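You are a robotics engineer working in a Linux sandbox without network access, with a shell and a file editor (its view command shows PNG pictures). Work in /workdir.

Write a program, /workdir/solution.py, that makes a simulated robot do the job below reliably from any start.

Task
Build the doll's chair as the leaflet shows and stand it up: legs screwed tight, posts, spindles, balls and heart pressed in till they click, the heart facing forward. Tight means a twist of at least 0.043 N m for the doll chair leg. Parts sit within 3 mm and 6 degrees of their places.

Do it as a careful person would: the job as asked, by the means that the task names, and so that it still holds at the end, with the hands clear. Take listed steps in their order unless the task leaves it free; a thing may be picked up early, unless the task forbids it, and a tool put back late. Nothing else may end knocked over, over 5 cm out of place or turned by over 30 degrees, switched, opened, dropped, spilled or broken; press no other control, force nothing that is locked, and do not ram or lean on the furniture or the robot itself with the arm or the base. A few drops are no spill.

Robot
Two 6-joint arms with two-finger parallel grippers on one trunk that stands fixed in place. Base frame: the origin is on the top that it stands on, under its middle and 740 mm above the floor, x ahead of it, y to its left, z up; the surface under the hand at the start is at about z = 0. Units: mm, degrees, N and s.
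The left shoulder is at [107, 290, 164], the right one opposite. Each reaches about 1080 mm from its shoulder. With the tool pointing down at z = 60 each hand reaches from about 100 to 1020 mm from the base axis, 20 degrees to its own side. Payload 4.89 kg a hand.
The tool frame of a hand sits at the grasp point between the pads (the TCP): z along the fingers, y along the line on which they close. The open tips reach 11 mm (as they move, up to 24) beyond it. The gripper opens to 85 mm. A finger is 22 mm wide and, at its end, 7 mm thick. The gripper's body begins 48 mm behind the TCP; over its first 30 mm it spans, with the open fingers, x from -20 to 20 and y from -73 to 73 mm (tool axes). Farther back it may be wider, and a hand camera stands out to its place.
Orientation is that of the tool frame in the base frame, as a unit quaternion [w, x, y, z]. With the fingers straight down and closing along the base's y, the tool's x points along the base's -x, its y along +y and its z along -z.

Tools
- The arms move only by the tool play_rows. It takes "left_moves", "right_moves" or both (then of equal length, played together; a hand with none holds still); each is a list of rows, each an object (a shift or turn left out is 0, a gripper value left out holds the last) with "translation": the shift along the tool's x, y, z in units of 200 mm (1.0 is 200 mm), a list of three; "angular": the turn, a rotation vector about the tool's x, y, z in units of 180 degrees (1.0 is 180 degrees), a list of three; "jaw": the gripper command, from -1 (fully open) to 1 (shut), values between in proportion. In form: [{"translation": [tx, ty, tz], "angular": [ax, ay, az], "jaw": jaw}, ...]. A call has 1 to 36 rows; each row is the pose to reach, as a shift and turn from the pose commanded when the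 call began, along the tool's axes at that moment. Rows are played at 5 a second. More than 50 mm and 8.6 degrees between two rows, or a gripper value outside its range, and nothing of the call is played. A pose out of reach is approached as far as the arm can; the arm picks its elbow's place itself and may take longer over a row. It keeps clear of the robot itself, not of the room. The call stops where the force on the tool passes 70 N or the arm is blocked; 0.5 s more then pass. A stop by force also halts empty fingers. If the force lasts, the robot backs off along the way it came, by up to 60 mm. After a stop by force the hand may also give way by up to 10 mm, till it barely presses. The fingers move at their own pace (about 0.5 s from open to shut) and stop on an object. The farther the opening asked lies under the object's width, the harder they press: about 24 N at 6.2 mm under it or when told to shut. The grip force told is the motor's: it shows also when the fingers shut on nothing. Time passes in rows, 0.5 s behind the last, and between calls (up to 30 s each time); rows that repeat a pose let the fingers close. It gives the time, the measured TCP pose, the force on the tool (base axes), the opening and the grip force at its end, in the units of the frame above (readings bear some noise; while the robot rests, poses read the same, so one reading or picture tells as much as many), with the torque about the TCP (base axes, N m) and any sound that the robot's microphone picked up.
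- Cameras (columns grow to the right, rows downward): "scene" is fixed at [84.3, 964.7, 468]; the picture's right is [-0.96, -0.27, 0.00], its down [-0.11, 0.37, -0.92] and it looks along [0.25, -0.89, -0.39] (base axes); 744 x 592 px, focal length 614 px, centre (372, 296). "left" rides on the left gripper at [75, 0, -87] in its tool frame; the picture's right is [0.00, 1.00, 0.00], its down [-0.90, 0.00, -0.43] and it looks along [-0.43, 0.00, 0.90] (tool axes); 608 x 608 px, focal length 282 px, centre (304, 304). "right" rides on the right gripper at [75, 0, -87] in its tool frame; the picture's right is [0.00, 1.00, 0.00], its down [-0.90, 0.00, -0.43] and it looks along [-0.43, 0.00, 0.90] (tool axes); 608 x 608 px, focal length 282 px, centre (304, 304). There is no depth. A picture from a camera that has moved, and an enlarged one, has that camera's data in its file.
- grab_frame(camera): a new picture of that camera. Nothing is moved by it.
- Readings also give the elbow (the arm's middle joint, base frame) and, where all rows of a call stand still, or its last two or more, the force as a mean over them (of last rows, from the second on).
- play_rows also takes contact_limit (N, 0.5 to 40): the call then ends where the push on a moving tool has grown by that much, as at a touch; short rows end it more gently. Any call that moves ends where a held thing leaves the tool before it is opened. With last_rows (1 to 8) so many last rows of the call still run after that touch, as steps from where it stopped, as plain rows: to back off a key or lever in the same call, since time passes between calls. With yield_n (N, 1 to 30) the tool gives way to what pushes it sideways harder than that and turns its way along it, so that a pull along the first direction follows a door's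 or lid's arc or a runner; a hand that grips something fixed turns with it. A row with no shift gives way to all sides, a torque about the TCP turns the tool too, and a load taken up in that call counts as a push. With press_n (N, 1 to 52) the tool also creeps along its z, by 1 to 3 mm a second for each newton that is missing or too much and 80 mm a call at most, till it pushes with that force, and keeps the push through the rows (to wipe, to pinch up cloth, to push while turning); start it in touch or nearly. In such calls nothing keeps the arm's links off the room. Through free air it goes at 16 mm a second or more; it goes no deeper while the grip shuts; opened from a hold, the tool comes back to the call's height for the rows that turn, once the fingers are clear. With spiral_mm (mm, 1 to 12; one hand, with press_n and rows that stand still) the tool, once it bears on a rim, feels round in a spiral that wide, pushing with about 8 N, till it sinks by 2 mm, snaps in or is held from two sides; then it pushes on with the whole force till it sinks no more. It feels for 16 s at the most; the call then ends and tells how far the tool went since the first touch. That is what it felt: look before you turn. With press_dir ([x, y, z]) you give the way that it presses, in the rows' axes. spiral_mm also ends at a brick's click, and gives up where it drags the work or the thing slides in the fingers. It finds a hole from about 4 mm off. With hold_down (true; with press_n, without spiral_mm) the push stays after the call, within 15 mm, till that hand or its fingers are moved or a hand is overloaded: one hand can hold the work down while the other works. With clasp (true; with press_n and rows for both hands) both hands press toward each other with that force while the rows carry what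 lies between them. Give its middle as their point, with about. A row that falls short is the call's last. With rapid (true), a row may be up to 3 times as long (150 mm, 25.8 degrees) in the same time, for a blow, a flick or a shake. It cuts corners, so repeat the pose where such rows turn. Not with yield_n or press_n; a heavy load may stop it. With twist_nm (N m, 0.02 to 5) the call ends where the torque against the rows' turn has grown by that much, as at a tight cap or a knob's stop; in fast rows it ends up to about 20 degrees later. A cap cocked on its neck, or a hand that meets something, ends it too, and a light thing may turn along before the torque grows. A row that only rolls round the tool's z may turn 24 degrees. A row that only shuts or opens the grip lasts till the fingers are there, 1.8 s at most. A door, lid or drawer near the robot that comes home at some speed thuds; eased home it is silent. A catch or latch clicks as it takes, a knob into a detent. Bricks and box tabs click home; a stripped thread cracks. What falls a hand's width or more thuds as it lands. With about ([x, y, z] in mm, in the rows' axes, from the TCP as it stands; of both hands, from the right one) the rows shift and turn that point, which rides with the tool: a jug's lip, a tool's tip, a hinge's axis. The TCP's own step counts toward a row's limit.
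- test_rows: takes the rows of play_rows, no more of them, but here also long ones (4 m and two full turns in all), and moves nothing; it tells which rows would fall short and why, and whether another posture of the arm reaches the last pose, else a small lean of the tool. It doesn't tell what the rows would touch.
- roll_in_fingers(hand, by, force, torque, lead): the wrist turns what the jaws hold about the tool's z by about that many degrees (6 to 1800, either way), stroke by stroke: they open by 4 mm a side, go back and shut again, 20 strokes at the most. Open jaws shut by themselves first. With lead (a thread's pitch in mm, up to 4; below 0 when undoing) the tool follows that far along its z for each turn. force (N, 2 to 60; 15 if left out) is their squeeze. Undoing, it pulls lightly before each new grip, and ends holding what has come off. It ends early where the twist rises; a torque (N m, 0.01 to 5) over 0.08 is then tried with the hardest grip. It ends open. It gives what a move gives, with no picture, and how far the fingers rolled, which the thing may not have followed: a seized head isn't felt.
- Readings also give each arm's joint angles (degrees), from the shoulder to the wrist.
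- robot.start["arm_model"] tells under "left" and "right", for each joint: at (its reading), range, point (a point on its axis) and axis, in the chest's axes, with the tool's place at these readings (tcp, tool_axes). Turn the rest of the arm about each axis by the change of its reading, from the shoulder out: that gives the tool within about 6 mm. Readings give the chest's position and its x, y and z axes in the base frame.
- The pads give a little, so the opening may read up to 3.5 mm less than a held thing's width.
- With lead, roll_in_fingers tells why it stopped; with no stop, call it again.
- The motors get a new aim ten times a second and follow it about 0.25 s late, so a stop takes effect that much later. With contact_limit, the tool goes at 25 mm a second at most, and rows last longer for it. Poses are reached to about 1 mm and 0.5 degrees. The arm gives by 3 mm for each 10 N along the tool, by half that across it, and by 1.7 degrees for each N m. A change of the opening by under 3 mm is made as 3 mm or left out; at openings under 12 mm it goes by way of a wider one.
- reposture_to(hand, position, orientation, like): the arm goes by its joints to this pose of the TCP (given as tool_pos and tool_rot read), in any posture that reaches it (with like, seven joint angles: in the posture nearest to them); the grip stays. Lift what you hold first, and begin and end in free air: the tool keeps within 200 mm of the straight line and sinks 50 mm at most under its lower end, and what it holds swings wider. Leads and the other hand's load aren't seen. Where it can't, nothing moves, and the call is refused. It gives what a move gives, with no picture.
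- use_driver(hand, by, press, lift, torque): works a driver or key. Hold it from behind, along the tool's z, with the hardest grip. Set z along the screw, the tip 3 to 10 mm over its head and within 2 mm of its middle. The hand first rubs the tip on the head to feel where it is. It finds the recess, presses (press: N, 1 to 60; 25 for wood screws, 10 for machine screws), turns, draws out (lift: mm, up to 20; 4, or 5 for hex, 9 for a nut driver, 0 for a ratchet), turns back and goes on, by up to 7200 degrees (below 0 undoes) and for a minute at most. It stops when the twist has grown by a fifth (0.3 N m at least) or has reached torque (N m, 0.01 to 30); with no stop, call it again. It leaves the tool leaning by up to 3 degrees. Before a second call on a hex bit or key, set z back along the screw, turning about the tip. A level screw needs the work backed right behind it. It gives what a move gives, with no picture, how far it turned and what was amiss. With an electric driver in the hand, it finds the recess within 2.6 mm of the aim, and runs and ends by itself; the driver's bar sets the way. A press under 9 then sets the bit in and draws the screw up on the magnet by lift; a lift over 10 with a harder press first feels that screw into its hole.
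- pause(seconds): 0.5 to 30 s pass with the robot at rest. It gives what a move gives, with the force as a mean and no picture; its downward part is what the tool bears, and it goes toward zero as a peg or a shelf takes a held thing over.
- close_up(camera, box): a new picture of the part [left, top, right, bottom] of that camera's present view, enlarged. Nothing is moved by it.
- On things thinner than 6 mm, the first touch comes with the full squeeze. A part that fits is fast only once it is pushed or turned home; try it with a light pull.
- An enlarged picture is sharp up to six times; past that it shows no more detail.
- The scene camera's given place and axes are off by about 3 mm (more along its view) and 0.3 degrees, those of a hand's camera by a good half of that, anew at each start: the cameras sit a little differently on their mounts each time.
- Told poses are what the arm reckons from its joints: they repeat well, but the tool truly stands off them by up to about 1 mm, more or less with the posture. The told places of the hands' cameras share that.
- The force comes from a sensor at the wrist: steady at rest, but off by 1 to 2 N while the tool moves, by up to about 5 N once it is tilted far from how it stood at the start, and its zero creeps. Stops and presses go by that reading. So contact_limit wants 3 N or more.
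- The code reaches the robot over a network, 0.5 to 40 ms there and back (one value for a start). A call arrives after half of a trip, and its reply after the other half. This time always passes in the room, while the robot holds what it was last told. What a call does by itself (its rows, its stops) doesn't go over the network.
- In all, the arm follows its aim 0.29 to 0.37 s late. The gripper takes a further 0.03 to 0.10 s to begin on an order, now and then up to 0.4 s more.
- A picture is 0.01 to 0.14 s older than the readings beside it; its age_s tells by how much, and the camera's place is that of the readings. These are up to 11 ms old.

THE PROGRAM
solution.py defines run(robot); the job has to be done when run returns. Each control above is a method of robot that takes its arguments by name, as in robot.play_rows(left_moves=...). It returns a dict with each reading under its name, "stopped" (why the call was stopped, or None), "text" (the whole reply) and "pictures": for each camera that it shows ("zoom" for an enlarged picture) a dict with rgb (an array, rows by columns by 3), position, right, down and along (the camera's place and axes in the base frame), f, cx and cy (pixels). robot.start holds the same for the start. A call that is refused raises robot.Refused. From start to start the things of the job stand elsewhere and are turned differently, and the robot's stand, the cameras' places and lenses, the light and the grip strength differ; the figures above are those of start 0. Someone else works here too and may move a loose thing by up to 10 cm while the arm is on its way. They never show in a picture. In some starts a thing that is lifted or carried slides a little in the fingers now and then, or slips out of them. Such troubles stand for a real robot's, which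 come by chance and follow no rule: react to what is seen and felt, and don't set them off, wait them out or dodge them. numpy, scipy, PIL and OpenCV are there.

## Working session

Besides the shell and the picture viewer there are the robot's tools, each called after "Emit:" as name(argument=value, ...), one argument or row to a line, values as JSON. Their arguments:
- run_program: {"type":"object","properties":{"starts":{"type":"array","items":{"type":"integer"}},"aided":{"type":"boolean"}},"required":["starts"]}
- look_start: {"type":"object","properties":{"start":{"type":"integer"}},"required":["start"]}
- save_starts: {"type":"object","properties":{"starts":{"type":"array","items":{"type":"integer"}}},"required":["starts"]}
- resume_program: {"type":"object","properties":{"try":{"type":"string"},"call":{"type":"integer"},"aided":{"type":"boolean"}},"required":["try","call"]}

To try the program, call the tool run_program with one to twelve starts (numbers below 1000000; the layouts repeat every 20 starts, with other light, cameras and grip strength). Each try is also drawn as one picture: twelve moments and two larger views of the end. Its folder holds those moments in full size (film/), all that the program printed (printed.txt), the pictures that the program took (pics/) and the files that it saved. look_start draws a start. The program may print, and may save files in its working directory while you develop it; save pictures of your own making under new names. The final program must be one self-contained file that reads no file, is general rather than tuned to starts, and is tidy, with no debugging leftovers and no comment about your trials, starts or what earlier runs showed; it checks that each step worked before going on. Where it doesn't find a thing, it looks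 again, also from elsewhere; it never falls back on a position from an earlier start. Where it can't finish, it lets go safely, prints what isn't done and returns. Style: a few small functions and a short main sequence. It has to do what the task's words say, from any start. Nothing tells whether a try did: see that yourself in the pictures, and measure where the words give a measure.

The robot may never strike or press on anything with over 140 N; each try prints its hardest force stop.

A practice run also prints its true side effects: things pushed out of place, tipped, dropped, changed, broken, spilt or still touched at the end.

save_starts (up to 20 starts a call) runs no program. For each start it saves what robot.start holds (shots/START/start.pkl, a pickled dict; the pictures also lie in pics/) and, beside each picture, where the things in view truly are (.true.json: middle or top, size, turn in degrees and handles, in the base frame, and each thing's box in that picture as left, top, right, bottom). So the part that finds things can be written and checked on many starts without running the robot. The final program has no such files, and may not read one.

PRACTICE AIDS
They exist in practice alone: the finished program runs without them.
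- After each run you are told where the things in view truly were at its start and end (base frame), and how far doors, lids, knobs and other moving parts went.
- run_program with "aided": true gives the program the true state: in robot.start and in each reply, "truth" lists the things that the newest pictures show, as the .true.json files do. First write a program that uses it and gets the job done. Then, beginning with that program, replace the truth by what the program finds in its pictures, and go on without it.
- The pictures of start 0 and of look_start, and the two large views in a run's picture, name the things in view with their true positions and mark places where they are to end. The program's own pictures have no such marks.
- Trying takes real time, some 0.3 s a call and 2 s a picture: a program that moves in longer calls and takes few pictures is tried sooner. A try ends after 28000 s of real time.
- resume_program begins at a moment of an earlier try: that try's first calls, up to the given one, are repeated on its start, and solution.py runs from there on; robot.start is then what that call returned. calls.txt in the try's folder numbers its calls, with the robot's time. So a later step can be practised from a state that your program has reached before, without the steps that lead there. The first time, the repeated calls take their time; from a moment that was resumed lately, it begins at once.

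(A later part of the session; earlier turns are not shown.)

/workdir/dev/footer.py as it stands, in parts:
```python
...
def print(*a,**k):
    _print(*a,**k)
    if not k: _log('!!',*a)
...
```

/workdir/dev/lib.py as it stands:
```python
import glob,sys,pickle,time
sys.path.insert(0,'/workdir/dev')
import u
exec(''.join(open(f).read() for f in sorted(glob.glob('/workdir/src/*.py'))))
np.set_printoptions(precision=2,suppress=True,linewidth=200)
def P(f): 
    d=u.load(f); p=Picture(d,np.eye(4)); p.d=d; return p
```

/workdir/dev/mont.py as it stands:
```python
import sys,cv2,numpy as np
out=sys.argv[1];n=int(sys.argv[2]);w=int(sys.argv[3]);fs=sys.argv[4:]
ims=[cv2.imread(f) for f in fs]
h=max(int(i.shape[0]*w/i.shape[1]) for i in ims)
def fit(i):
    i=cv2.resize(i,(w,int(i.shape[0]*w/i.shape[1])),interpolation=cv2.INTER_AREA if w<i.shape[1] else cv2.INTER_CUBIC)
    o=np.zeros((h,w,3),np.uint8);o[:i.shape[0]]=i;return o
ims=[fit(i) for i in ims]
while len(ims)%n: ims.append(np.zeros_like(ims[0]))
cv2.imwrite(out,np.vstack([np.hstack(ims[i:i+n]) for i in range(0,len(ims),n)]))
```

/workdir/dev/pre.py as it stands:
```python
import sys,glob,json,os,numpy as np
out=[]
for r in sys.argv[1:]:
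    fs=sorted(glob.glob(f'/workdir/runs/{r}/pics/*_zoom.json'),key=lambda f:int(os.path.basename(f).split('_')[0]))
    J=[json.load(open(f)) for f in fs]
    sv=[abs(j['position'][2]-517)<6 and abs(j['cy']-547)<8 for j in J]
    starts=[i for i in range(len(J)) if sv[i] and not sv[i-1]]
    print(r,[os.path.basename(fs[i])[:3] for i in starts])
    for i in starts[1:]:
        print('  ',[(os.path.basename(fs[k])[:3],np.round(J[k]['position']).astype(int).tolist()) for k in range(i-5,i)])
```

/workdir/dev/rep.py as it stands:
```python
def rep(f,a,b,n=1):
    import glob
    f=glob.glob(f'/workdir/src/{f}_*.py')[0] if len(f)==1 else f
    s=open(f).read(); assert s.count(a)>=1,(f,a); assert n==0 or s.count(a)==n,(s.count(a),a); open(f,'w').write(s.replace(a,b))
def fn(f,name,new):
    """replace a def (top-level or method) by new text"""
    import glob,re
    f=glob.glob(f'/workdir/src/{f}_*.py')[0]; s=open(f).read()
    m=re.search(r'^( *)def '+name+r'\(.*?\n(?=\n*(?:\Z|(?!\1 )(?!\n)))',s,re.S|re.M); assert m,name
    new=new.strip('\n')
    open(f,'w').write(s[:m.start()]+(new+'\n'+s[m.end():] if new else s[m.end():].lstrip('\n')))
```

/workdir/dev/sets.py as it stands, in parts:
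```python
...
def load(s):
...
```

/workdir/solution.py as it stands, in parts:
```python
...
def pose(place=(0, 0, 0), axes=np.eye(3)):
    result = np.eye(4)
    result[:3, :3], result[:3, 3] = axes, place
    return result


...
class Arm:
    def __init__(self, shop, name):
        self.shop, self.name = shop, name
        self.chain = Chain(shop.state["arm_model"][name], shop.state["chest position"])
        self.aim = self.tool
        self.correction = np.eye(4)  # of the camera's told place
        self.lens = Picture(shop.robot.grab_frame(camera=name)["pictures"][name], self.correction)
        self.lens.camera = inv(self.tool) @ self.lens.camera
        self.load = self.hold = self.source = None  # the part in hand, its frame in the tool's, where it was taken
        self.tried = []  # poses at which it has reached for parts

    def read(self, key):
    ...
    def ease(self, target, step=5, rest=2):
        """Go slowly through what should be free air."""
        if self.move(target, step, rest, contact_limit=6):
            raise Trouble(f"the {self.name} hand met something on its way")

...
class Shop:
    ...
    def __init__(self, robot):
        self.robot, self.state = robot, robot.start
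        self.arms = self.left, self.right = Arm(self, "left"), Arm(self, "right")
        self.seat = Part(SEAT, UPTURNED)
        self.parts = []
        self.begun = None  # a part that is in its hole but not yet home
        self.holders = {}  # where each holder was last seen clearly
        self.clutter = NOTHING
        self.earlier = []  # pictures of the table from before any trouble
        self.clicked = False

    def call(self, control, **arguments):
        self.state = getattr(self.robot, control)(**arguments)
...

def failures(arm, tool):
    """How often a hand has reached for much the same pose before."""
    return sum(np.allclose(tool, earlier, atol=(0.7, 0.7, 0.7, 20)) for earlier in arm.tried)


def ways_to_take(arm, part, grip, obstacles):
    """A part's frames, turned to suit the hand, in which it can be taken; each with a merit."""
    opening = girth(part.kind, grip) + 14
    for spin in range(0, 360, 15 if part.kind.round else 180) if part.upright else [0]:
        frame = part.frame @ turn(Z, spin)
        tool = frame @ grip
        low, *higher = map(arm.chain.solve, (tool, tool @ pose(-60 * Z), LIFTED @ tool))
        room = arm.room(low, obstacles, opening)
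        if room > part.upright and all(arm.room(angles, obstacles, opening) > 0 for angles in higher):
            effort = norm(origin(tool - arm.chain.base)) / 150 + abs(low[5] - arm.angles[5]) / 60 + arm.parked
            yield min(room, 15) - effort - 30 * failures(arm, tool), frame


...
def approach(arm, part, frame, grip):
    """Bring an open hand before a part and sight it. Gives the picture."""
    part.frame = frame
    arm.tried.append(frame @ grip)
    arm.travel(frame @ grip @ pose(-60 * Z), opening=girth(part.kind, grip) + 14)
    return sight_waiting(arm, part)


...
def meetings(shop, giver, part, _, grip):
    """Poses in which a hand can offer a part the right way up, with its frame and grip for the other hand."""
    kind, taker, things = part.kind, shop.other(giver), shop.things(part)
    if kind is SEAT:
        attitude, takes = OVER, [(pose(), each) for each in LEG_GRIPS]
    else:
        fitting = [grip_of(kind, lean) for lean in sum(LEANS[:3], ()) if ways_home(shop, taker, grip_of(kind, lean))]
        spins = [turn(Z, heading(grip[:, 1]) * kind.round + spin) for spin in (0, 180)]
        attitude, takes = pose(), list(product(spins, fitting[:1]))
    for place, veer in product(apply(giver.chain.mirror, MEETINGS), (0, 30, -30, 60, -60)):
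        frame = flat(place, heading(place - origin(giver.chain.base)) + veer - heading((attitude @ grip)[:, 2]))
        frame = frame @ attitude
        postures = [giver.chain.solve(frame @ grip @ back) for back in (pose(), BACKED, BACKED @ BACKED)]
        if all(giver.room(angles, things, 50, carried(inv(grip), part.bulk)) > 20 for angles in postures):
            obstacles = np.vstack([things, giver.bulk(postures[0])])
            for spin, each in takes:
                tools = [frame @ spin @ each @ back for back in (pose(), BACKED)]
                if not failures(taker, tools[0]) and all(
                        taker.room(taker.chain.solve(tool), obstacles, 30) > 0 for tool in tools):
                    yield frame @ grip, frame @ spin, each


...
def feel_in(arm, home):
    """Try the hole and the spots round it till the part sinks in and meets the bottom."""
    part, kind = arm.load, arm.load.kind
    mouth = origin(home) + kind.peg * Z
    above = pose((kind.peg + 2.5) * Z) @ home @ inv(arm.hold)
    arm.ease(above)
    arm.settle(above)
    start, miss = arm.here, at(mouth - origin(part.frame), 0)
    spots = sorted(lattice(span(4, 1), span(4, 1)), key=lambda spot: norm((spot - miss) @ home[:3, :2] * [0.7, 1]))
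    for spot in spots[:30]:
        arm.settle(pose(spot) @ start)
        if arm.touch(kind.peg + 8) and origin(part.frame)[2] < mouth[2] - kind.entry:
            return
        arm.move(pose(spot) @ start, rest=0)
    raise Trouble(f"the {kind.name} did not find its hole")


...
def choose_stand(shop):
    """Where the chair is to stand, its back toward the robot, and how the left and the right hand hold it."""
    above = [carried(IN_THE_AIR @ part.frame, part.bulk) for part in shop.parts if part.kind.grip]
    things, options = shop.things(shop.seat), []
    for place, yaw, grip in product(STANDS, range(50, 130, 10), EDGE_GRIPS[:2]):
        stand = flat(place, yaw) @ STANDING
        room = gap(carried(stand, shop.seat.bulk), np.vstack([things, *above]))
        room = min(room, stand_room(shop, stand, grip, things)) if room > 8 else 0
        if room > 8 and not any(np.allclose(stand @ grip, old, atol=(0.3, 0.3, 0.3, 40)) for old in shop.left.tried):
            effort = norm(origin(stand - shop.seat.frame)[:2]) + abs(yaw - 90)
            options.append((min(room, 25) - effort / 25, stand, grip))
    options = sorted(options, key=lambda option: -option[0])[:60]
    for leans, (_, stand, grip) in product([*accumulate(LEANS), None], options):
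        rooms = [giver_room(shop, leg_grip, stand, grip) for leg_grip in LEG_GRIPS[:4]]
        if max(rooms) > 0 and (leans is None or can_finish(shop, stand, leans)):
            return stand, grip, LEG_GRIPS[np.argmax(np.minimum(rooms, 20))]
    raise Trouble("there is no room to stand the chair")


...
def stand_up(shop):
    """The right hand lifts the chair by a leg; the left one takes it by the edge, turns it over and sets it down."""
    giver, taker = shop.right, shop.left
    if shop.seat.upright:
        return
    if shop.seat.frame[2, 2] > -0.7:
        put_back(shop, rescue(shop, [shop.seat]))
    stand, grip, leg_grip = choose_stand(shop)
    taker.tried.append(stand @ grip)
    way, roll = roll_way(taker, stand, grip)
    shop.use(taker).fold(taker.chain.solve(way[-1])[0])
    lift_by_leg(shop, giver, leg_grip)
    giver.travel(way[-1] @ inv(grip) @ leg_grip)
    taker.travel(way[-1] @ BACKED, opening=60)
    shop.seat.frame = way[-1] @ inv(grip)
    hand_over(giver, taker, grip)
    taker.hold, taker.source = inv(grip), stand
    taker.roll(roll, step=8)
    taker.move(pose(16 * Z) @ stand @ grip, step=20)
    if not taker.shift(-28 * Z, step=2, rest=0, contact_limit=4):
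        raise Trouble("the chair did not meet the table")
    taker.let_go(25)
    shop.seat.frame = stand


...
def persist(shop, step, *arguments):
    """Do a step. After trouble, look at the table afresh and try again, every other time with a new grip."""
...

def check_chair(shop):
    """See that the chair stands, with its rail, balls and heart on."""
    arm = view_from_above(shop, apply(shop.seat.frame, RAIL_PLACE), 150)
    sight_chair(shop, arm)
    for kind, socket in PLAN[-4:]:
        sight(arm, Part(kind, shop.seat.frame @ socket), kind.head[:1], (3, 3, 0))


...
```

View /workdir/dev/m.jpg

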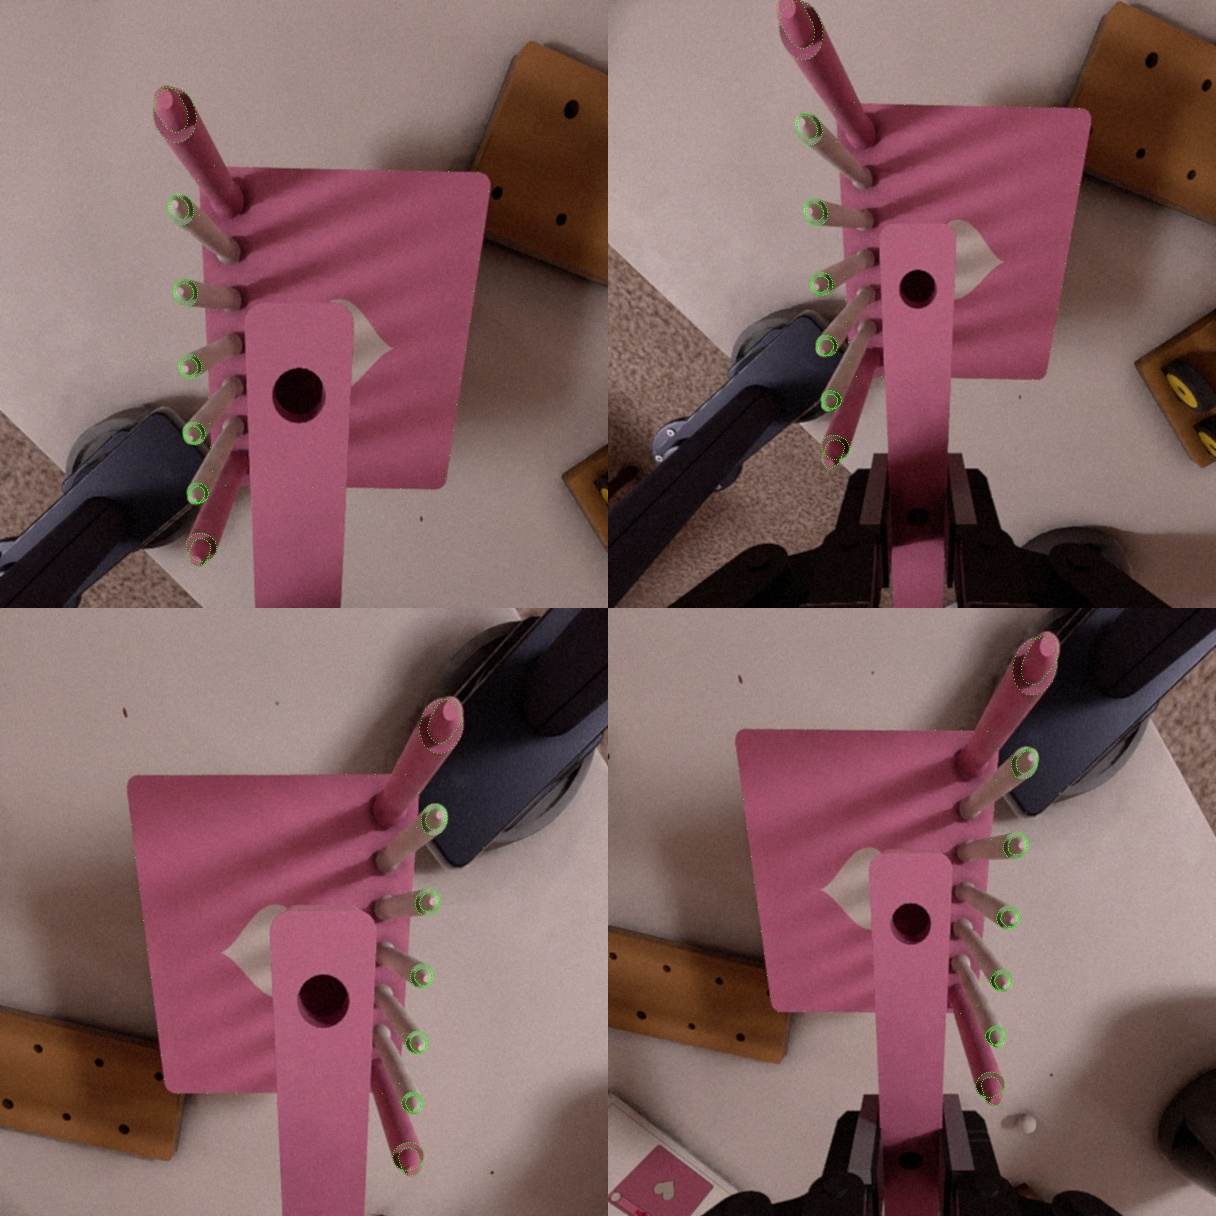

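```bash
cd /workdir; grep -A3 'DONE 14' runs/058_start728/log.txt | cut -c1-160;  grep -A3 'DONE 14' runs/054_start408/log.txt | cut -c1-160; python3 - <<'EOF'
import json,glob,pickle,numpy as np
np.set_printoptions(precision=2,suppress=True)
for n in (648,683,716):
    j=json.load(open(f'/workdir/runs/057_start728/pics/{n}_zoom.json')); print(n,j['position'],j['along'],j['right'])
for f in sorted(glob.glob('/workdir/runs/058_start728/z0[0-3]*.pkl')):
    T=[t for t in pickle.load(open(f,'rb'))['truth'] if 'leaflet' in t['name']]
    if T: print(T); break
c,_=pickle.load(open(sorted(glob.glob('/workdir/runs/058_start728/survey3*.pkl'))[-1],'rb'))
c=c[(c[:,3]<6)&(np.linalg.norm(c[:,:2]-(506,268),axis=1)<130)]; print(c[np.argsort(c[:,2])][:,:3].round().tolist())
EOF
awk '$1>=572 && $1<=660 {printf "%s:%s%s ", $1,$2,($4=="play_rows"?"":"P")}' runs/057_start728/calls.txt; grep 'ease<close_on' runs/058_start728/moves.txt | tail -2 | cut -c1-200; ls runs/057_start728/film
```

```text
[600|1182] DONE 14 real 1110s rss 362
[600|1182] grip 0s left heart [505.8 267.    0. ] lean 0
[602|1187]  sight approach l heart  s=0.78 d=[0.6 0.4 0. ] r=[ 0.   0.  -0.1] at [506.2 267.7   0. ] err=[ 0.2 -0.3  0. ] dyaw=0.3 tilt=0
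[609|1200]  sight chair l seat  s=0.48 d=[-0.5 -0.1  0. ] r=[ 0.   0.  -0.1] at [348.6  64.4 109. ] err=[ 0.6 -0.6  0. ] dyaw=-0.1 tilt=0
[596|1204] DONE 14 real 1973s
[596|1204] grip 0s left heart [506.6 268.2   0. ] lean 0
[598|1210]  sight approach l heart  s=0.75 d=[-0.7 -0.2  0. ] r=[0.  0.  0.1] at [506.1 267.7   0. ] err=[ 0.1 -0.3  0. ] dyaw=0.1 tilt=0
[605|1223]  sight chair l seat  s=0.52 d=[-0.9 -0.4  0. ] r=[ 0.   0.  -0.3] at [345.7  65.7 109. ] err=[-0.3  0.7  0. ] dyaw=-0.2 tilt=0
648 [439.3, 232.1, 187.3] [0.3764, 0.2065, -0.9032] [-0.4734, 0.8808, 0.004]
683 [439.7, 231.7, 187.3] [0.3794, 0.2071, -0.9018] [-0.4757, 0.8795, 0.0019]
716 [541.0, 287.6, 199.7] [-0.2062, -0.1068, -0.9727] [0.4774, -0.8786, -0.0046]
[[545.0, 274.0, 12.0], [546.0, 160.0, 13.0], [545.0, 161.0, 14.0], [546.0, 159.0, 16.0], [546.0, 154.0, 17.0], [550.0, 181.0, 19.0], [550.0, 150.0, 19.0], [552.0, 159.0, 23.0], [550.0, 180.0, 23.0], [549.0, 149.0, 24.0], [555.0, 167.0, 26.0], [555.0, 169.0, 28.0], [557.0, 162.0, 28.0], [556.0, 152.0, 28.0], [553.0, 162.0, 28.0], [553.0, 171.0, 29.0], [557.0, 177.0, 29.0], [557.0, 177.0, 30.0], [555.0, 152.0, 30.0], [559.0, 168.0, 31.0], [557.0, 179.0, 32.0], [561.0, 185.0, 34.0], [560.0, 188.0, 36.0], [563.0, 160.0, 37.0], [562.0, 166.0, 38.0], [559.0, 186.0, 39.0], [562.0, 166.0, 39.0], [563.0, 169.0, 41.0], [565.0, 179.0, 41.0], [562.0, 161.0, 42.0], [566.0, 155.0, 49.0], [569.0, 166.0, 50.0], [565.0, 158.0, 51.0], [566.0, 162.0, 51.0], [566.0, 170.0, 51.0], [568.0, 170.0, 52.0], [567.0, 163.0, 53.0], [570.0, 171.0, 57.0], [571.0, 158.0, 59.0], [573.0, 162.0, 59.0], [578.0, 162.0, 64.0], [577.0, 162.0, 65.0], [579.0, 170.0, 65.0], [578.0, 168.0, 68.0], [580.0, 171.0, 68.0], [585.0, 169.0, 71.0], [583.0, 169.0, 73.0], [582.0, 172.0, 74.0], [593.0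, 204.0, 93.0], [597.0, 207.0, 100.0]]
572:1141.7 573:1142.8 574:1147.3 575:1147.4P 576:1149.3P 577:1150.6 578:1155.9 579:1156.8 580:1158.7 581:1158.7P 582:1159.0P 583:1160.8 584:1162.1 585:1163.4 586:1165.3 587:1166.8 588:1168.3 589:1169.8 590:1170.9 591:1172.2 592:1177.7 593:1177.7P 594:1179.1 595:1182.3 596:1188.8 597:1192.4 598:1192.4P 599:1192.6P 600:1195.7 601:1195.7P 602:1195.9P 603:1197.2 604:1197.3P 605:1197.4P 606:1199.0 607:1199.0P 608:1199.2P 609:1204.3 610:1207.9 611:1208.0P 612:1208.1P 613:1211.1 614:1211.1P 615:1211.2P 616:1212.7 617:1212.7P 618:1212.8P 619:1214.4 620:1214.5P 621:1214.6P 622:1247.3 623:1247.3P 624:1249.4P 625:1255.5 626:1262.2 627:1262.2P 628:1263.5 629:1266.6 630:1272.2 631:1272.3P 632:1272.4P 633:1275.5 634:1275.5P 635:1275.6P 636:1277.0 637:1277.0P 638:1277.2P 639:1278.7 640:1278.8P 641:1278.9P 642:1284.1 643:1287.8 644:1287.9P 645:1288.0P 646:1290.9 647:1291.0P 648:1291.1P 649:1292.4 650:1292.5P 651:1292.6P 652:1294.2 653:1294.2P 654:1294.3P 655:1327.0 656:1327.0P 657:1329.1P 658:1335.8 659:1335.9P 660:1337.2 [579|1149.6] l ease<close_on {'contact_limit': 6} p=[527.6, 334.2, 34.0] q6=-51.0 F=[0.7, 1.0, 0.4] T=[-0.13, 0.11, 0.01] w=31.6 g=0.1  
[604|1192.0] l ease<close_on {'contact_limit': 6} p=[506.6, 266.9, 39.9] q6=30.8 F=[0.9, 0.9, -0.4] T=[-0.11, 0.14, 0.02] w=22.0 g=0.0  
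00_0s.png
01_66s.png
02_99s.png
03_139s.png
04_200s.png
05_292s.png
06_452s.png
07_647s.png
08_845s.png
09_986s.png
10_1156s.png
11_1382s.png
```

```bash
cd /workdir/dev; cat > e.py <<'EOF'
from rep import *
rep('e','''        self.tried = []  # poses at which it has reached for parts
''','')
rep('e','''        self.clicked = False

''','''        self.tried = []  # poses at which a hand has reached for parts
        self.clicked = False

''')
rep('g','''def failures(arm, tool):''','''def failures(shop, tool):''')
rep('g','for earlier in arm.tried)','for earlier in shop.tried)')
rep('g','30 * failures(arm, tool)','30 * failures(arm.shop, tool)')
rep('g','    arm.tried.append(frame @ grip)','    arm.shop.tried.append(frame @ grip)')
rep('g','failures(taker, tools[0])','failures(shop, tools[0])')
rep('g','shop.left.tried','shop.tried')
rep('g','taker.tried.append','shop.tried.append')
rep('g','''    arm.ease(above)
''','''    arm.ease(pose(8 * Z) @ above, rest=1)
    arm.ease(above)
''')
rep('h','''        check_chair(shop)
''','''        persist(shop, check_chair)
''')
EOF
python3 e.py; cd ..; grep -n 'tried\|failures' src/*.py | cut -c1-150; dev/mk final; awk 'length>120{print FILENAME": "FNR}' src/*.py; cp -r src dev/src_059; cp solution.py dev/final_059.py; cd dev; grep -n tried kin.py; timeout 400 python3 kin.py plain 0 2 2>&1 | tail -5 | cut -c1-200
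```

```text
src/e_arm.py:243:        self.tried = []  # poses at which a hand has reached for parts
src/g_steps.py:51:def failures(shop, tool):
src/g_steps.py:53:    return sum(np.allclose(tool, earlier, atol=(0.7, 0.7, 0.7, 20)) for earlier in shop.tried)
src/g_steps.py:66:            yield min(room, 15) - effort - 30 * failures(arm.shop, tool), frame
src/g_steps.py:108:    arm.shop.tried.append(frame @ grip)
src/g_steps.py:256:                if not failures(shop, tools[0]) and all(
src/g_steps.py:510:        if room > 8 and not any(np.allclose(stand @ grip, old, atol=(0.3, 0.3, 0.3, 40)) for old in shop.tried):
src/g_steps.py:539:    shop.tried.append(stand @ grip)
1824 solution.py
0 ok 16s 
1 ok 26s 
```

Emit:
run_program(
  starts=[902,906,910,912,915,918],
)

```text
start 902: the program ran to its end; ended at 1244 s after 646 calls; force stops 0; side effects: none; picture: runs/059_start902/film.png
truly, at the start (base frame, mm): doll chair seat middle [346.0, 37.0, 9.0], turned 98.0 degrees; chair top rail middle [468.0, 26.0, 14.0], turned -83.0 degrees; doll chair leg middle [172.0, 265.0, 65.0], turned -95.0 degrees; doll chair leg middle [167.0, 206.0, 65.0], turned -95.0 degrees; doll chair leg middle [232.0, 261.0, 65.0], turned -95.0 degrees; doll chair leg middle [227.0, 201.0, 65.0], turned -95.0 degrees; chair back post middle [388.0, -207.0, 81.0], turned 76.0 degrees; chair back post middle [366.0, -294.0, 81.0], turned 76.0 degrees; chair spindle middle [377.0, -251.0, 79.0], turned 76.0 degrees; chair spindle middle [346.0, -173.0, 79.0], turned 76.0 degrees; chair spindle middle [334.0, -217.0, 79.0], turned 76.0 degrees; chair spindle middle [323.0, -254.0, 79.0], turned 76.0 degrees; chair spindle middle [312.0, -304.0, 79.0], turned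 76.0 degrees; chair ball finial middle [545.0, 292.0, 13.0], turned -70.0 degrees; chair ball finial middle [328.0, 321.0, 13.0], turned 97.0 degrees; wooden heart middle [401.0, -114.0, 19.0], turned -30.0 degrees
truly, at the end (base frame, mm): doll chair seat middle [323.0, 37.0, 109.0], turned 83.0 degrees; chair top rail middle [269.0, 43.0, 252.0], turned -97.0 degrees; doll chair leg middle [364.0, -24.0, 55.0], turned -85.0 degrees; doll chair leg middle [287.0, -14.0, 55.0], turned -53.0 degrees; chair back post middle [261.0, -19.0, 179.0], turned 83.0 degrees; chair back post middle [276.0, 106.0, 179.0], turned 99.0 degrees; chair spindle middle [274.0, 85.0, 177.0], turned 132.0 degrees; chair spindle middle [269.0, 44.0, 177.0], turned 101.0 degrees; chair spindle middle [271.0, 64.0, 177.0], turned 69.0 degrees; chair spindle middle [266.0, 23.0, 177.0], turned 145.0 degrees; chair spindle middle [263.0, 2.0, 177.0], turned 128.0 degrees; chair ball finial middle [277.0, 106.0, 271.0], turned -137.0 degrees; chair ball finial middle [261.0, -19.0, 271.0], turned 43.0 degrees; wooden heart middle [269.0, 43.0, 277.0], turned -96.0 degrees
The chair is built.

start 906: the program ran to its end; ended at 1270 s after 646 calls; force stops 0; side effects: none; picture: runs/059_start906/film.png
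truly, at the start (base frame, mm): doll chair seat middle [352.0, 95.0, 9.0], turned 84.0 degrees; chair top rail middle [396.0, -128.0, 14.0], turned 71.0 degrees; doll chair leg middle [289.0, 408.0, 65.0], turned -77.0 degrees; doll chair leg middle [302.0, 349.0, 65.0], turned -77.0 degrees; doll chair leg middle [348.0, 421.0, 65.0], turned -77.0 degrees; doll chair leg middle [361.0, 362.0, 65.0], turned -77.0 degrees; chair back post middle [229.0, -50.0, 81.0], turned 97.0 degrees; chair back post middle [240.0, -139.0, 81.0], turned 97.0 degrees; chair spindle middle [234.0, -95.0, 79.0], turned 97.0 degrees; chair spindle middle [176.0, -34.0, 79.0], turned 97.0 degrees; chair spindle middle [182.0, -79.0, 79.0], turned 97.0 degrees; chair spindle middle [188.0, -123.0, 79.0], turned 97.0 degrees; chair spindle middle [193.0, -168.0, 79.0], turned 97.0 degrees; chair ball finial middle [496.0, 319.0, 13.0], turned -120.0 degrees; chair ball finial middle [252.0, 248.0, 13.0], turned -159.0 degrees; wooden heart middle [500.0, 448.0, 19.0], turned -178.0 degrees
truly, at the end (base frame, mm): doll chair seat middle [345.0, 90.0, 109.0], turned 79.0 degrees; chair top rail middle [290.0, 100.0, 252.0], turned 78.0 degrees; doll chair leg middle [304.0, 42.0, 55.0], turned -58.0 degrees; doll chair leg middle [326.0, 150.0, 55.0], turned -58.0 degrees; chair back post middle [278.0, 39.0, 179.0], turned 79.0 degrees; chair back post middle [303.0, 162.0, 179.0], turned 81.0 degrees; chair spindle middle [299.0, 142.0, 177.0], turned 109.0 degrees; chair spindle middle [291.0, 101.0, 177.0], turned 93.0 degrees; chair spindle middle [295.0, 121.0, 177.0], turned 63.0 degrees; chair spindle middle [287.0, 80.0, 177.0], turned 109.0 degrees; chair spindle middle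 [282.0, 60.0, 177.0], turned 109.0 degrees; chair ball finial middle [278.0, 39.0, 271.0], turned 138.0 degrees; chair ball finial middle [303.0, 162.0, 271.0], turned -154.0 degrees; wooden heart middle [290.0, 100.0, 277.0], turned 79.0 degrees
The chair is built.

start 910: the program ran to its end; ended at 1224 s after 638 calls; force stops 0; side effects: none; picture: runs/059_start910/film.png
truly, at the start (base frame, mm): doll chair seat middle [274.0, -35.0, 9.0], turned 109.0 degrees; chair top rail middle [439.0, -67.0, 14.0], turned 108.0 degrees; doll chair leg middle [169.0, 237.0, 65.0], turned -96.0 degrees; doll chair leg middle [163.0, 177.0, 65.0], turned -96.0 degrees; doll chair leg middle [229.0, 231.0, 65.0], turned -96.0 degrees; doll chair leg middle [223.0, 171.0, 65.0], turned -96.0 degrees; chair back post middle [242.0, -203.0, 81.0], turned 78.0 degrees; chair back post middle [224.0, -291.0, 81.0], turned 78.0 degrees; chair spindle middle [233.0, -247.0, 79.0], turned 78.0 degrees; chair spindle middle [198.0, -170.0, 79.0], turned 78.0 degrees; chair spindle middle [189.0, -214.0, 79.0], turned 78.0 degrees; chair spindle middle [179.0, -258.0, 79.0], turned 78.0 degrees; chair spindle middle [170.0, -302.0, 79.0], turned 78.0 degrees; chair ball finial middle [445.0, 192.0, 13.0], turned 64.0 degrees; chair ball finial middle [154.0, -37.0, 13.0], turned -110.0 degrees; wooden heart middle [425.0, 59.0, 19.0], turned 55.0 degrees
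truly, at the end (base frame, mm): doll chair seat middle [300.0, -37.0, 109.0], turned 72.0 degrees; chair top rail middle [248.0, -22.0, 252.0], turned 72.0 degrees; doll chair leg middle [329.0, -104.0, 55.0], turned -63.0 degrees; doll chair leg middle [255.0, -81.0, 55.0], turned -63.0 degrees; doll chair leg middle [288.0, 24.0, 55.0], turned -63.0 degrees; chair back post middle [267.0, 39.0, 179.0], turned 70.0 degrees; chair back post middle [229.0, -81.0, 179.0], turned 115.0 degrees; chair spindle middle [241.0, -41.0, 177.0], turned 116.0 degrees; chair spindle middle [248.0, -21.0, 177.0], turned 15.0 degrees; chair spindle middle [235.0, -61.0, 177.0], turned 58.0 degrees; chair spindle middle [254.0, -1.0, 177.0], turned 86.0 degrees; chair spindle middle [260.0, 19.0, 177.0], turned 99.0 degrees; chair ball finial middle [267.0, 39.0, 271.0], turned -43.0 degrees; chair ball finial middle [229.0, -82.0, 271.0], turned -67.0 degrees; wooden heart middle [248.0, -22.0, 277.0], turned 72.0 degrees
The chair is built.

start 912: the program ran to its end; ended at 1270 s after 642 calls; force stops 0; side effects: none; picture: runs/059_start912/film.png
truly, at the start (base frame, mm): doll chair seat middle [380.0, 186.0, 9.0], turned 89.0 degrees; chair top rail middle [486.0, 145.0, 14.0], turned 86.0 degrees; doll chair leg middle [300.0, 422.0, 65.0], turned -91.0 degrees; doll chair leg middle [299.0, 362.0, 65.0], turned -91.0 degrees; doll chair leg middle [360.0, 421.0, 65.0], turned -91.0 degrees; doll chair leg middle [359.0, 361.0, 65.0], turned -91.0 degrees; chair back post middle [358.0, -5.0, 81.0], turned 123.0 degrees; chair back post middle [407.0, -80.0, 81.0], turned 123.0 degrees; chair spindle middle [382.0, -42.0, 79.0], turned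 123.0 degrees; chair spindle middle [304.0, -13.0, 79.0], turned 123.0 degrees; chair spindle middle [328.0, -51.0, 79.0], turned 123.0 degrees; chair spindle middle [352.0, -88.0, 79.0], turned 123.0 degrees; chair spindle middle [377.0, -126.0, 79.0], turned 123.0 degrees; chair ball finial middle [219.0, 261.0, 13.0], turned 128.0 degrees; chair ball finial middle [376.0, 303.0, 13.0], turned 147.0 degrees; wooden heart middle [267.0, 207.0, 19.0], turned 23.0 degrees
truly, at the end (base frame, mm): doll chair seat middle [171.0, -9.0, 109.0], turned 49.0 degrees; chair top rail middle [129.0, 27.0, 252.0], turned 49.0 degrees; doll chair leg middle [184.0, 52.0, 55.0], turned -87.0 degrees; doll chair leg middle [112.0, -31.0, 55.0], turned -86.0 degrees; doll chair leg middle [243.0, 0.0, 55.0], turned -101.0 degrees; doll chair leg middle [170.0, -82.0, 55.0], turned -86.0 degrees; chair back post middle [171.0, 74.0, 179.0], turned 49.0 degrees; chair back post middle [88.0, -20.0, 179.0], turned -132.0 degrees; chair spindle middle [102.0, -5.0, 177.0], turned 154.0 degrees; chair spindle middle [157.0, 59.0, 177.0], turned 138.0 degrees; chair spindle middle [143.0, 43.0, 177.0], turned -162.0 degrees; chair spindle middle [129.0, 27.0, 177.0], turned -162.0 degrees; chair spindle middle [115.0, 11.0, 177.0], turned -162.0 degrees; chair ball finial middle [170.0, 74.0, 271.0], turned 161.0 degrees; chair ball finial middle [87.0, -20.0, 271.0], turned 91.0 degrees; wooden heart middle [129.0, 27.0, 277.0], turned 49.0 degrees
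The chair is built.

start 915: the program ran to its end; ended at 1472 s after 734 calls; force stops 0; side effects: none; picture: runs/059_start915/film.png
truly, at the start (base frame, mm): doll chair seat middle [374.0, 24.0, 9.0], turned 77.0 degrees; chair top rail middle [171.0, 82.0, 14.0], turned -15.0 degrees; doll chair leg middle [316.0, 338.0, 65.0], turned -81.0 degrees; doll chair leg middle [325.0, 278.0, 65.0], turned -81.0 degrees; doll chair leg middle [375.0, 347.0, 65.0], turned -81.0 degrees; doll chair leg middle [384.0, 287.0, 65.0], turned -81.0 degrees; chair back post middle [424.0, -128.0, 81.0], turned 114.0 degrees; chair back post middle [462.0, -210.0, 81.0], turned 114.0 degrees; chair spindle middle [443.0, -169.0, 79.0], turned 114.0 degrees; chair spindle middle [370.0, -128.0, 79.0], turned 114.0 degrees; chair spindle middle [388.0, -169.0, 79.0], turned 114.0 degrees; chair spindle middle [407.0, -210.0, 79.0], turned 114.0 degrees; chair spindle middle [425.0, -251.0, 79.0], turned 114.0 degrees; chair ball finial middle [228.0, 250.0, 13.0], turned 107.0 degrees; chair ball finial middle [242.0, 156.0, 13.0], turned 123.0 degrees; wooden heart middle [504.0, 56.0, 19.0], turned -144.0 degrees
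truly, at the end (base frame, mm): doll chair seat middle [222.0, -59.0, 109.0], turned 62.0 degrees; chair top rail middle [175.0, -33.0, 252.0], turned 62.0 degrees; doll chair leg middle [170.0, -93.0, 55.0], turned -78.0 degrees; doll chair leg middle [239.0, -130.0, 55.0], turned -74.0 degrees; doll chair leg middle [291.0, -33.0, 55.0], turned -120.0 degrees; chair back post middle [144.0, -88.0, 179.0], turned 62.0 degrees; chair back post middle [203.0, 23.0, 179.0], turned 38.0 degrees; chair spindle middle [154.0, -70.0, 177.0], turned 152.0 degrees; chair spindle middle [184.0, -14.0, 177.0], turned 92.0 degrees; chair spindle middle [194.0, 4.0, 177.0], turned 152.0 degrees; chair spindle middle [174.0, -33.0, 177.0], turned -148.0 degrees; chair spindle middle [164.0, -51.0, 177.0], turned -148.0 degrees; chair ball finial middle [204.0, 23.0, 271.0], turned 95.0 degrees; chair ball finial middle [145.0, -88.0, 271.0], turned 18.0 degrees; wooden heart middle [175.0, -33.0, 278.0], turned -116.0 degrees
Trouble: the top rail is not where it was.
Trouble: the ball did not click.
The chair is built.

start 918: the program ran to its end; ended at 1295 s after 676 calls; force stops 0; side effects: none; picture: runs/059_start918/film.png
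truly, at the start (base frame, mm): doll chair seat middle [352.0, 82.0, 9.0], turned 87.0 degrees; chair top rail middle [183.0, 50.0, 14.0], turned 79.0 degrees; doll chair leg middle [169.0, 319.0, 65.0], turned -86.0 degrees; doll chair leg middle [173.0, 259.0, 65.0], turned -86.0 degrees; doll chair leg middle [229.0, 323.0, 65.0], turned -86.0 degrees; doll chair leg middle [233.0, 263.0, 65.0], turned -86.0 degrees; chair back post middle [266.0, -145.0, 81.0], turned 65.0 degrees; chair back post middle [227.0, -227.0, 81.0], turned 65.0 degrees; chair spindle middle [246.0, -186.0, 79.0], turned 65.0 degrees; chair spindle middle [230.0, -104.0, 79.0], turned 65.0 degrees; chair spindle middle [211.0, -145.0, 79.0], turned 65.0 degrees; chair spindle middle [192.0, -185.0, 79.0], turned 65.0 degrees; chair spindle middle [173.0, -226.0, 79.0], turned 65.0 degrees; chair ball finial middle [498.0, 174.0, 13.0], turned -97.0 degrees; chair ball finial middle [480.0, -21.0, 13.0], turned -60.0 degrees; wooden heart middle [288.0, 206.0, 19.0], turned 62.0 degrees
truly, at the end (base frame, mm): doll chair seat middle [373.0, 61.0, 109.0], turned 90.0 degrees; chair top rail middle [318.0, 61.0, 252.0], turned 89.0 degrees; doll chair leg middle [421.0, 6.0, 55.0], turned -76.0 degrees; doll chair leg middle [343.0, 116.0, 55.0], turned -80.0 degrees; doll chair leg middle [343.0, 6.0, 55.0], turned -76.0 degrees; chair back post middle [318.0, -2.0, 179.0], turned 89.0 degrees; chair back post middle [318.0, 124.0, 179.0], turned 91.0 degrees; chair spindle middle [318.0, 82.0, 177.0], turned 89.0 degrees; chair spindle middle [318.0, 103.0, 177.0], turned 74.0 degrees; chair spindle middle [318.0, 40.0, 177.0], turned 74.0 degrees; chair spindle middle [318.0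, 61.0, 177.0], turned 105.0 degrees; chair spindle middle [318.0, 19.0, 177.0], turned 89.0 degrees; chair ball finial middle [318.0, -2.0, 271.0], turned -99.0 degrees; chair ball finial middle [319.0, 124.0, 271.0], turned -1.0 degrees; wooden heart middle [318.0, 61.0, 278.0], turned 89.0 degrees
Trouble: the left hand met something on its way.
The chair is built.
```

```bash
cd /workdir; python3 dev/pre.py 059_start915 059_start918; ls runs/059_start915/pics | grep png | tail -62 | cut -c1-3 | tr '\n' ' '
```

```text
059_start915 ['006', '336', '584', '688']
   [('270', [336, 344, 250]), ('277', [326, 145, 334]), ('278', [326, 145, 334]), ('283', [324, 148, 209]), ('284', [324, 148, 209])]
   [('560', [187, -79, 478]), ('561', [187, -79, 478]), ('566', [189, -79, 334]), ('567', [189, -79, 334]), ('581', [98, 103, 174])]
   [('658', [169, 177, 181]), ('666', [174, -34, 438]), ('667', [174, -34, 438]), ('672', [173, -31, 392]), ('673', [173, -31, 392])]
059_start918 ['006', '332', '639']
   [('268', [221, 271, 252]), ('275', [335, 84, 332]), ('276', [335, 84, 332]), ('281', [336, 85, 208]), ('282', [336, 85, 208])]
   [('614', [318, 63, 438]), ('615', [318, 63, 438]), ('620', [317, 61, 396]), ('621', [317, 61, 396]), ('634', [554, -40, 180])]
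597 598 600 601 603 604 606 607 610 612 613 615 616 618 619 621 629 638 639 644 645 658 666 667 672 673 688 689 691 692 694 695 697 698 701 702 704 705 708 709 711 712 714 715 717 718 721 733 740 741 746 747 759 766 767 772 773 786 787 788 789 790 
```

```bash
cd /workdir/runs; python3 ../dev/mont.py ../dev/m.jpg 4 340 059_start915/pics/{581,672,673,721,786}_zoom.png 059_start918/pics/634_zoom.png 059_start918/pics/640_zoom.png; python3 - <<'EOF'
import json
for r,ns in(('915',(672,673,721)),('918',(634,))):
  for n in ns:
    j=json.load(open(f'/workdir/runs/059_start{r}/pics/{n}_zoom.json')); print(n,j)
EOF
awk '$1>=615 && $1<=640 {printf "%s:%s%s ", $1,$2,($4=="play_rows"?"":"P")}' 059_start915/calls.txt
```

```text
672 {'position': [172.8, -30.9, 392.0], 'right': [0.8874, -0.461, -0.0036], 'down': [-0.4162, -0.8044, 0.4241], 'along': [-0.1984, -0.3748, -0.9056], 'f': 1716.5, 'cx': 291.8, 'cy': 237.1, 'age_s': 0.02}
673 {'position': [172.8, -30.9, 392.0], 'right': [0.8874, -0.461, -0.0036], 'down': [-0.4162, -0.8044, 0.4241], 'along': [-0.1984, -0.3748, -0.9056], 'f': 1716.5, 'cx': 297.9, 'cy': -79.0, 'age_s': 0.023}
721 {'position': [106.7, -153.5, 440.6], 'right': [-0.8875, 0.4607, -0.0069], 'down': [0.4131, 0.8022, 0.431], 'along': [0.204, 0.3797, -0.9023], 'f': 1716.5, 'cx': 322.2, 'cy': 340.5, 'age_s': 0.026}
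634 {'position': [553.8, -39.8, 180.5], 'right': [-0.2597, -0.9657, 0.0046], 'down': [-0.8712, 0.2364, 0.4303], 'along': [-0.4166, 0.1077, -0.9027], 'f': 1716.5, 'cx': 310.1, 'cy': 346.6, 'age_s': 0.044}
615:1266.2 616:1267.0 617:1268.7 618:1268.7P 619:1269.0P 620:1270.4 621:1271.9 622:1273.2 623:1274.4 624:1276.2 625:1277.7 626:1279.2 627:1280.7 628:1282.1 629:1283.6 630:1284.7 631:1285.9 632:1289.9 633:1293.7 634:1293.7P 635:1293.8P 636:1296.8 637:1296.9P 638:1296.9P 639:1298.3 640:1298.3P 
```

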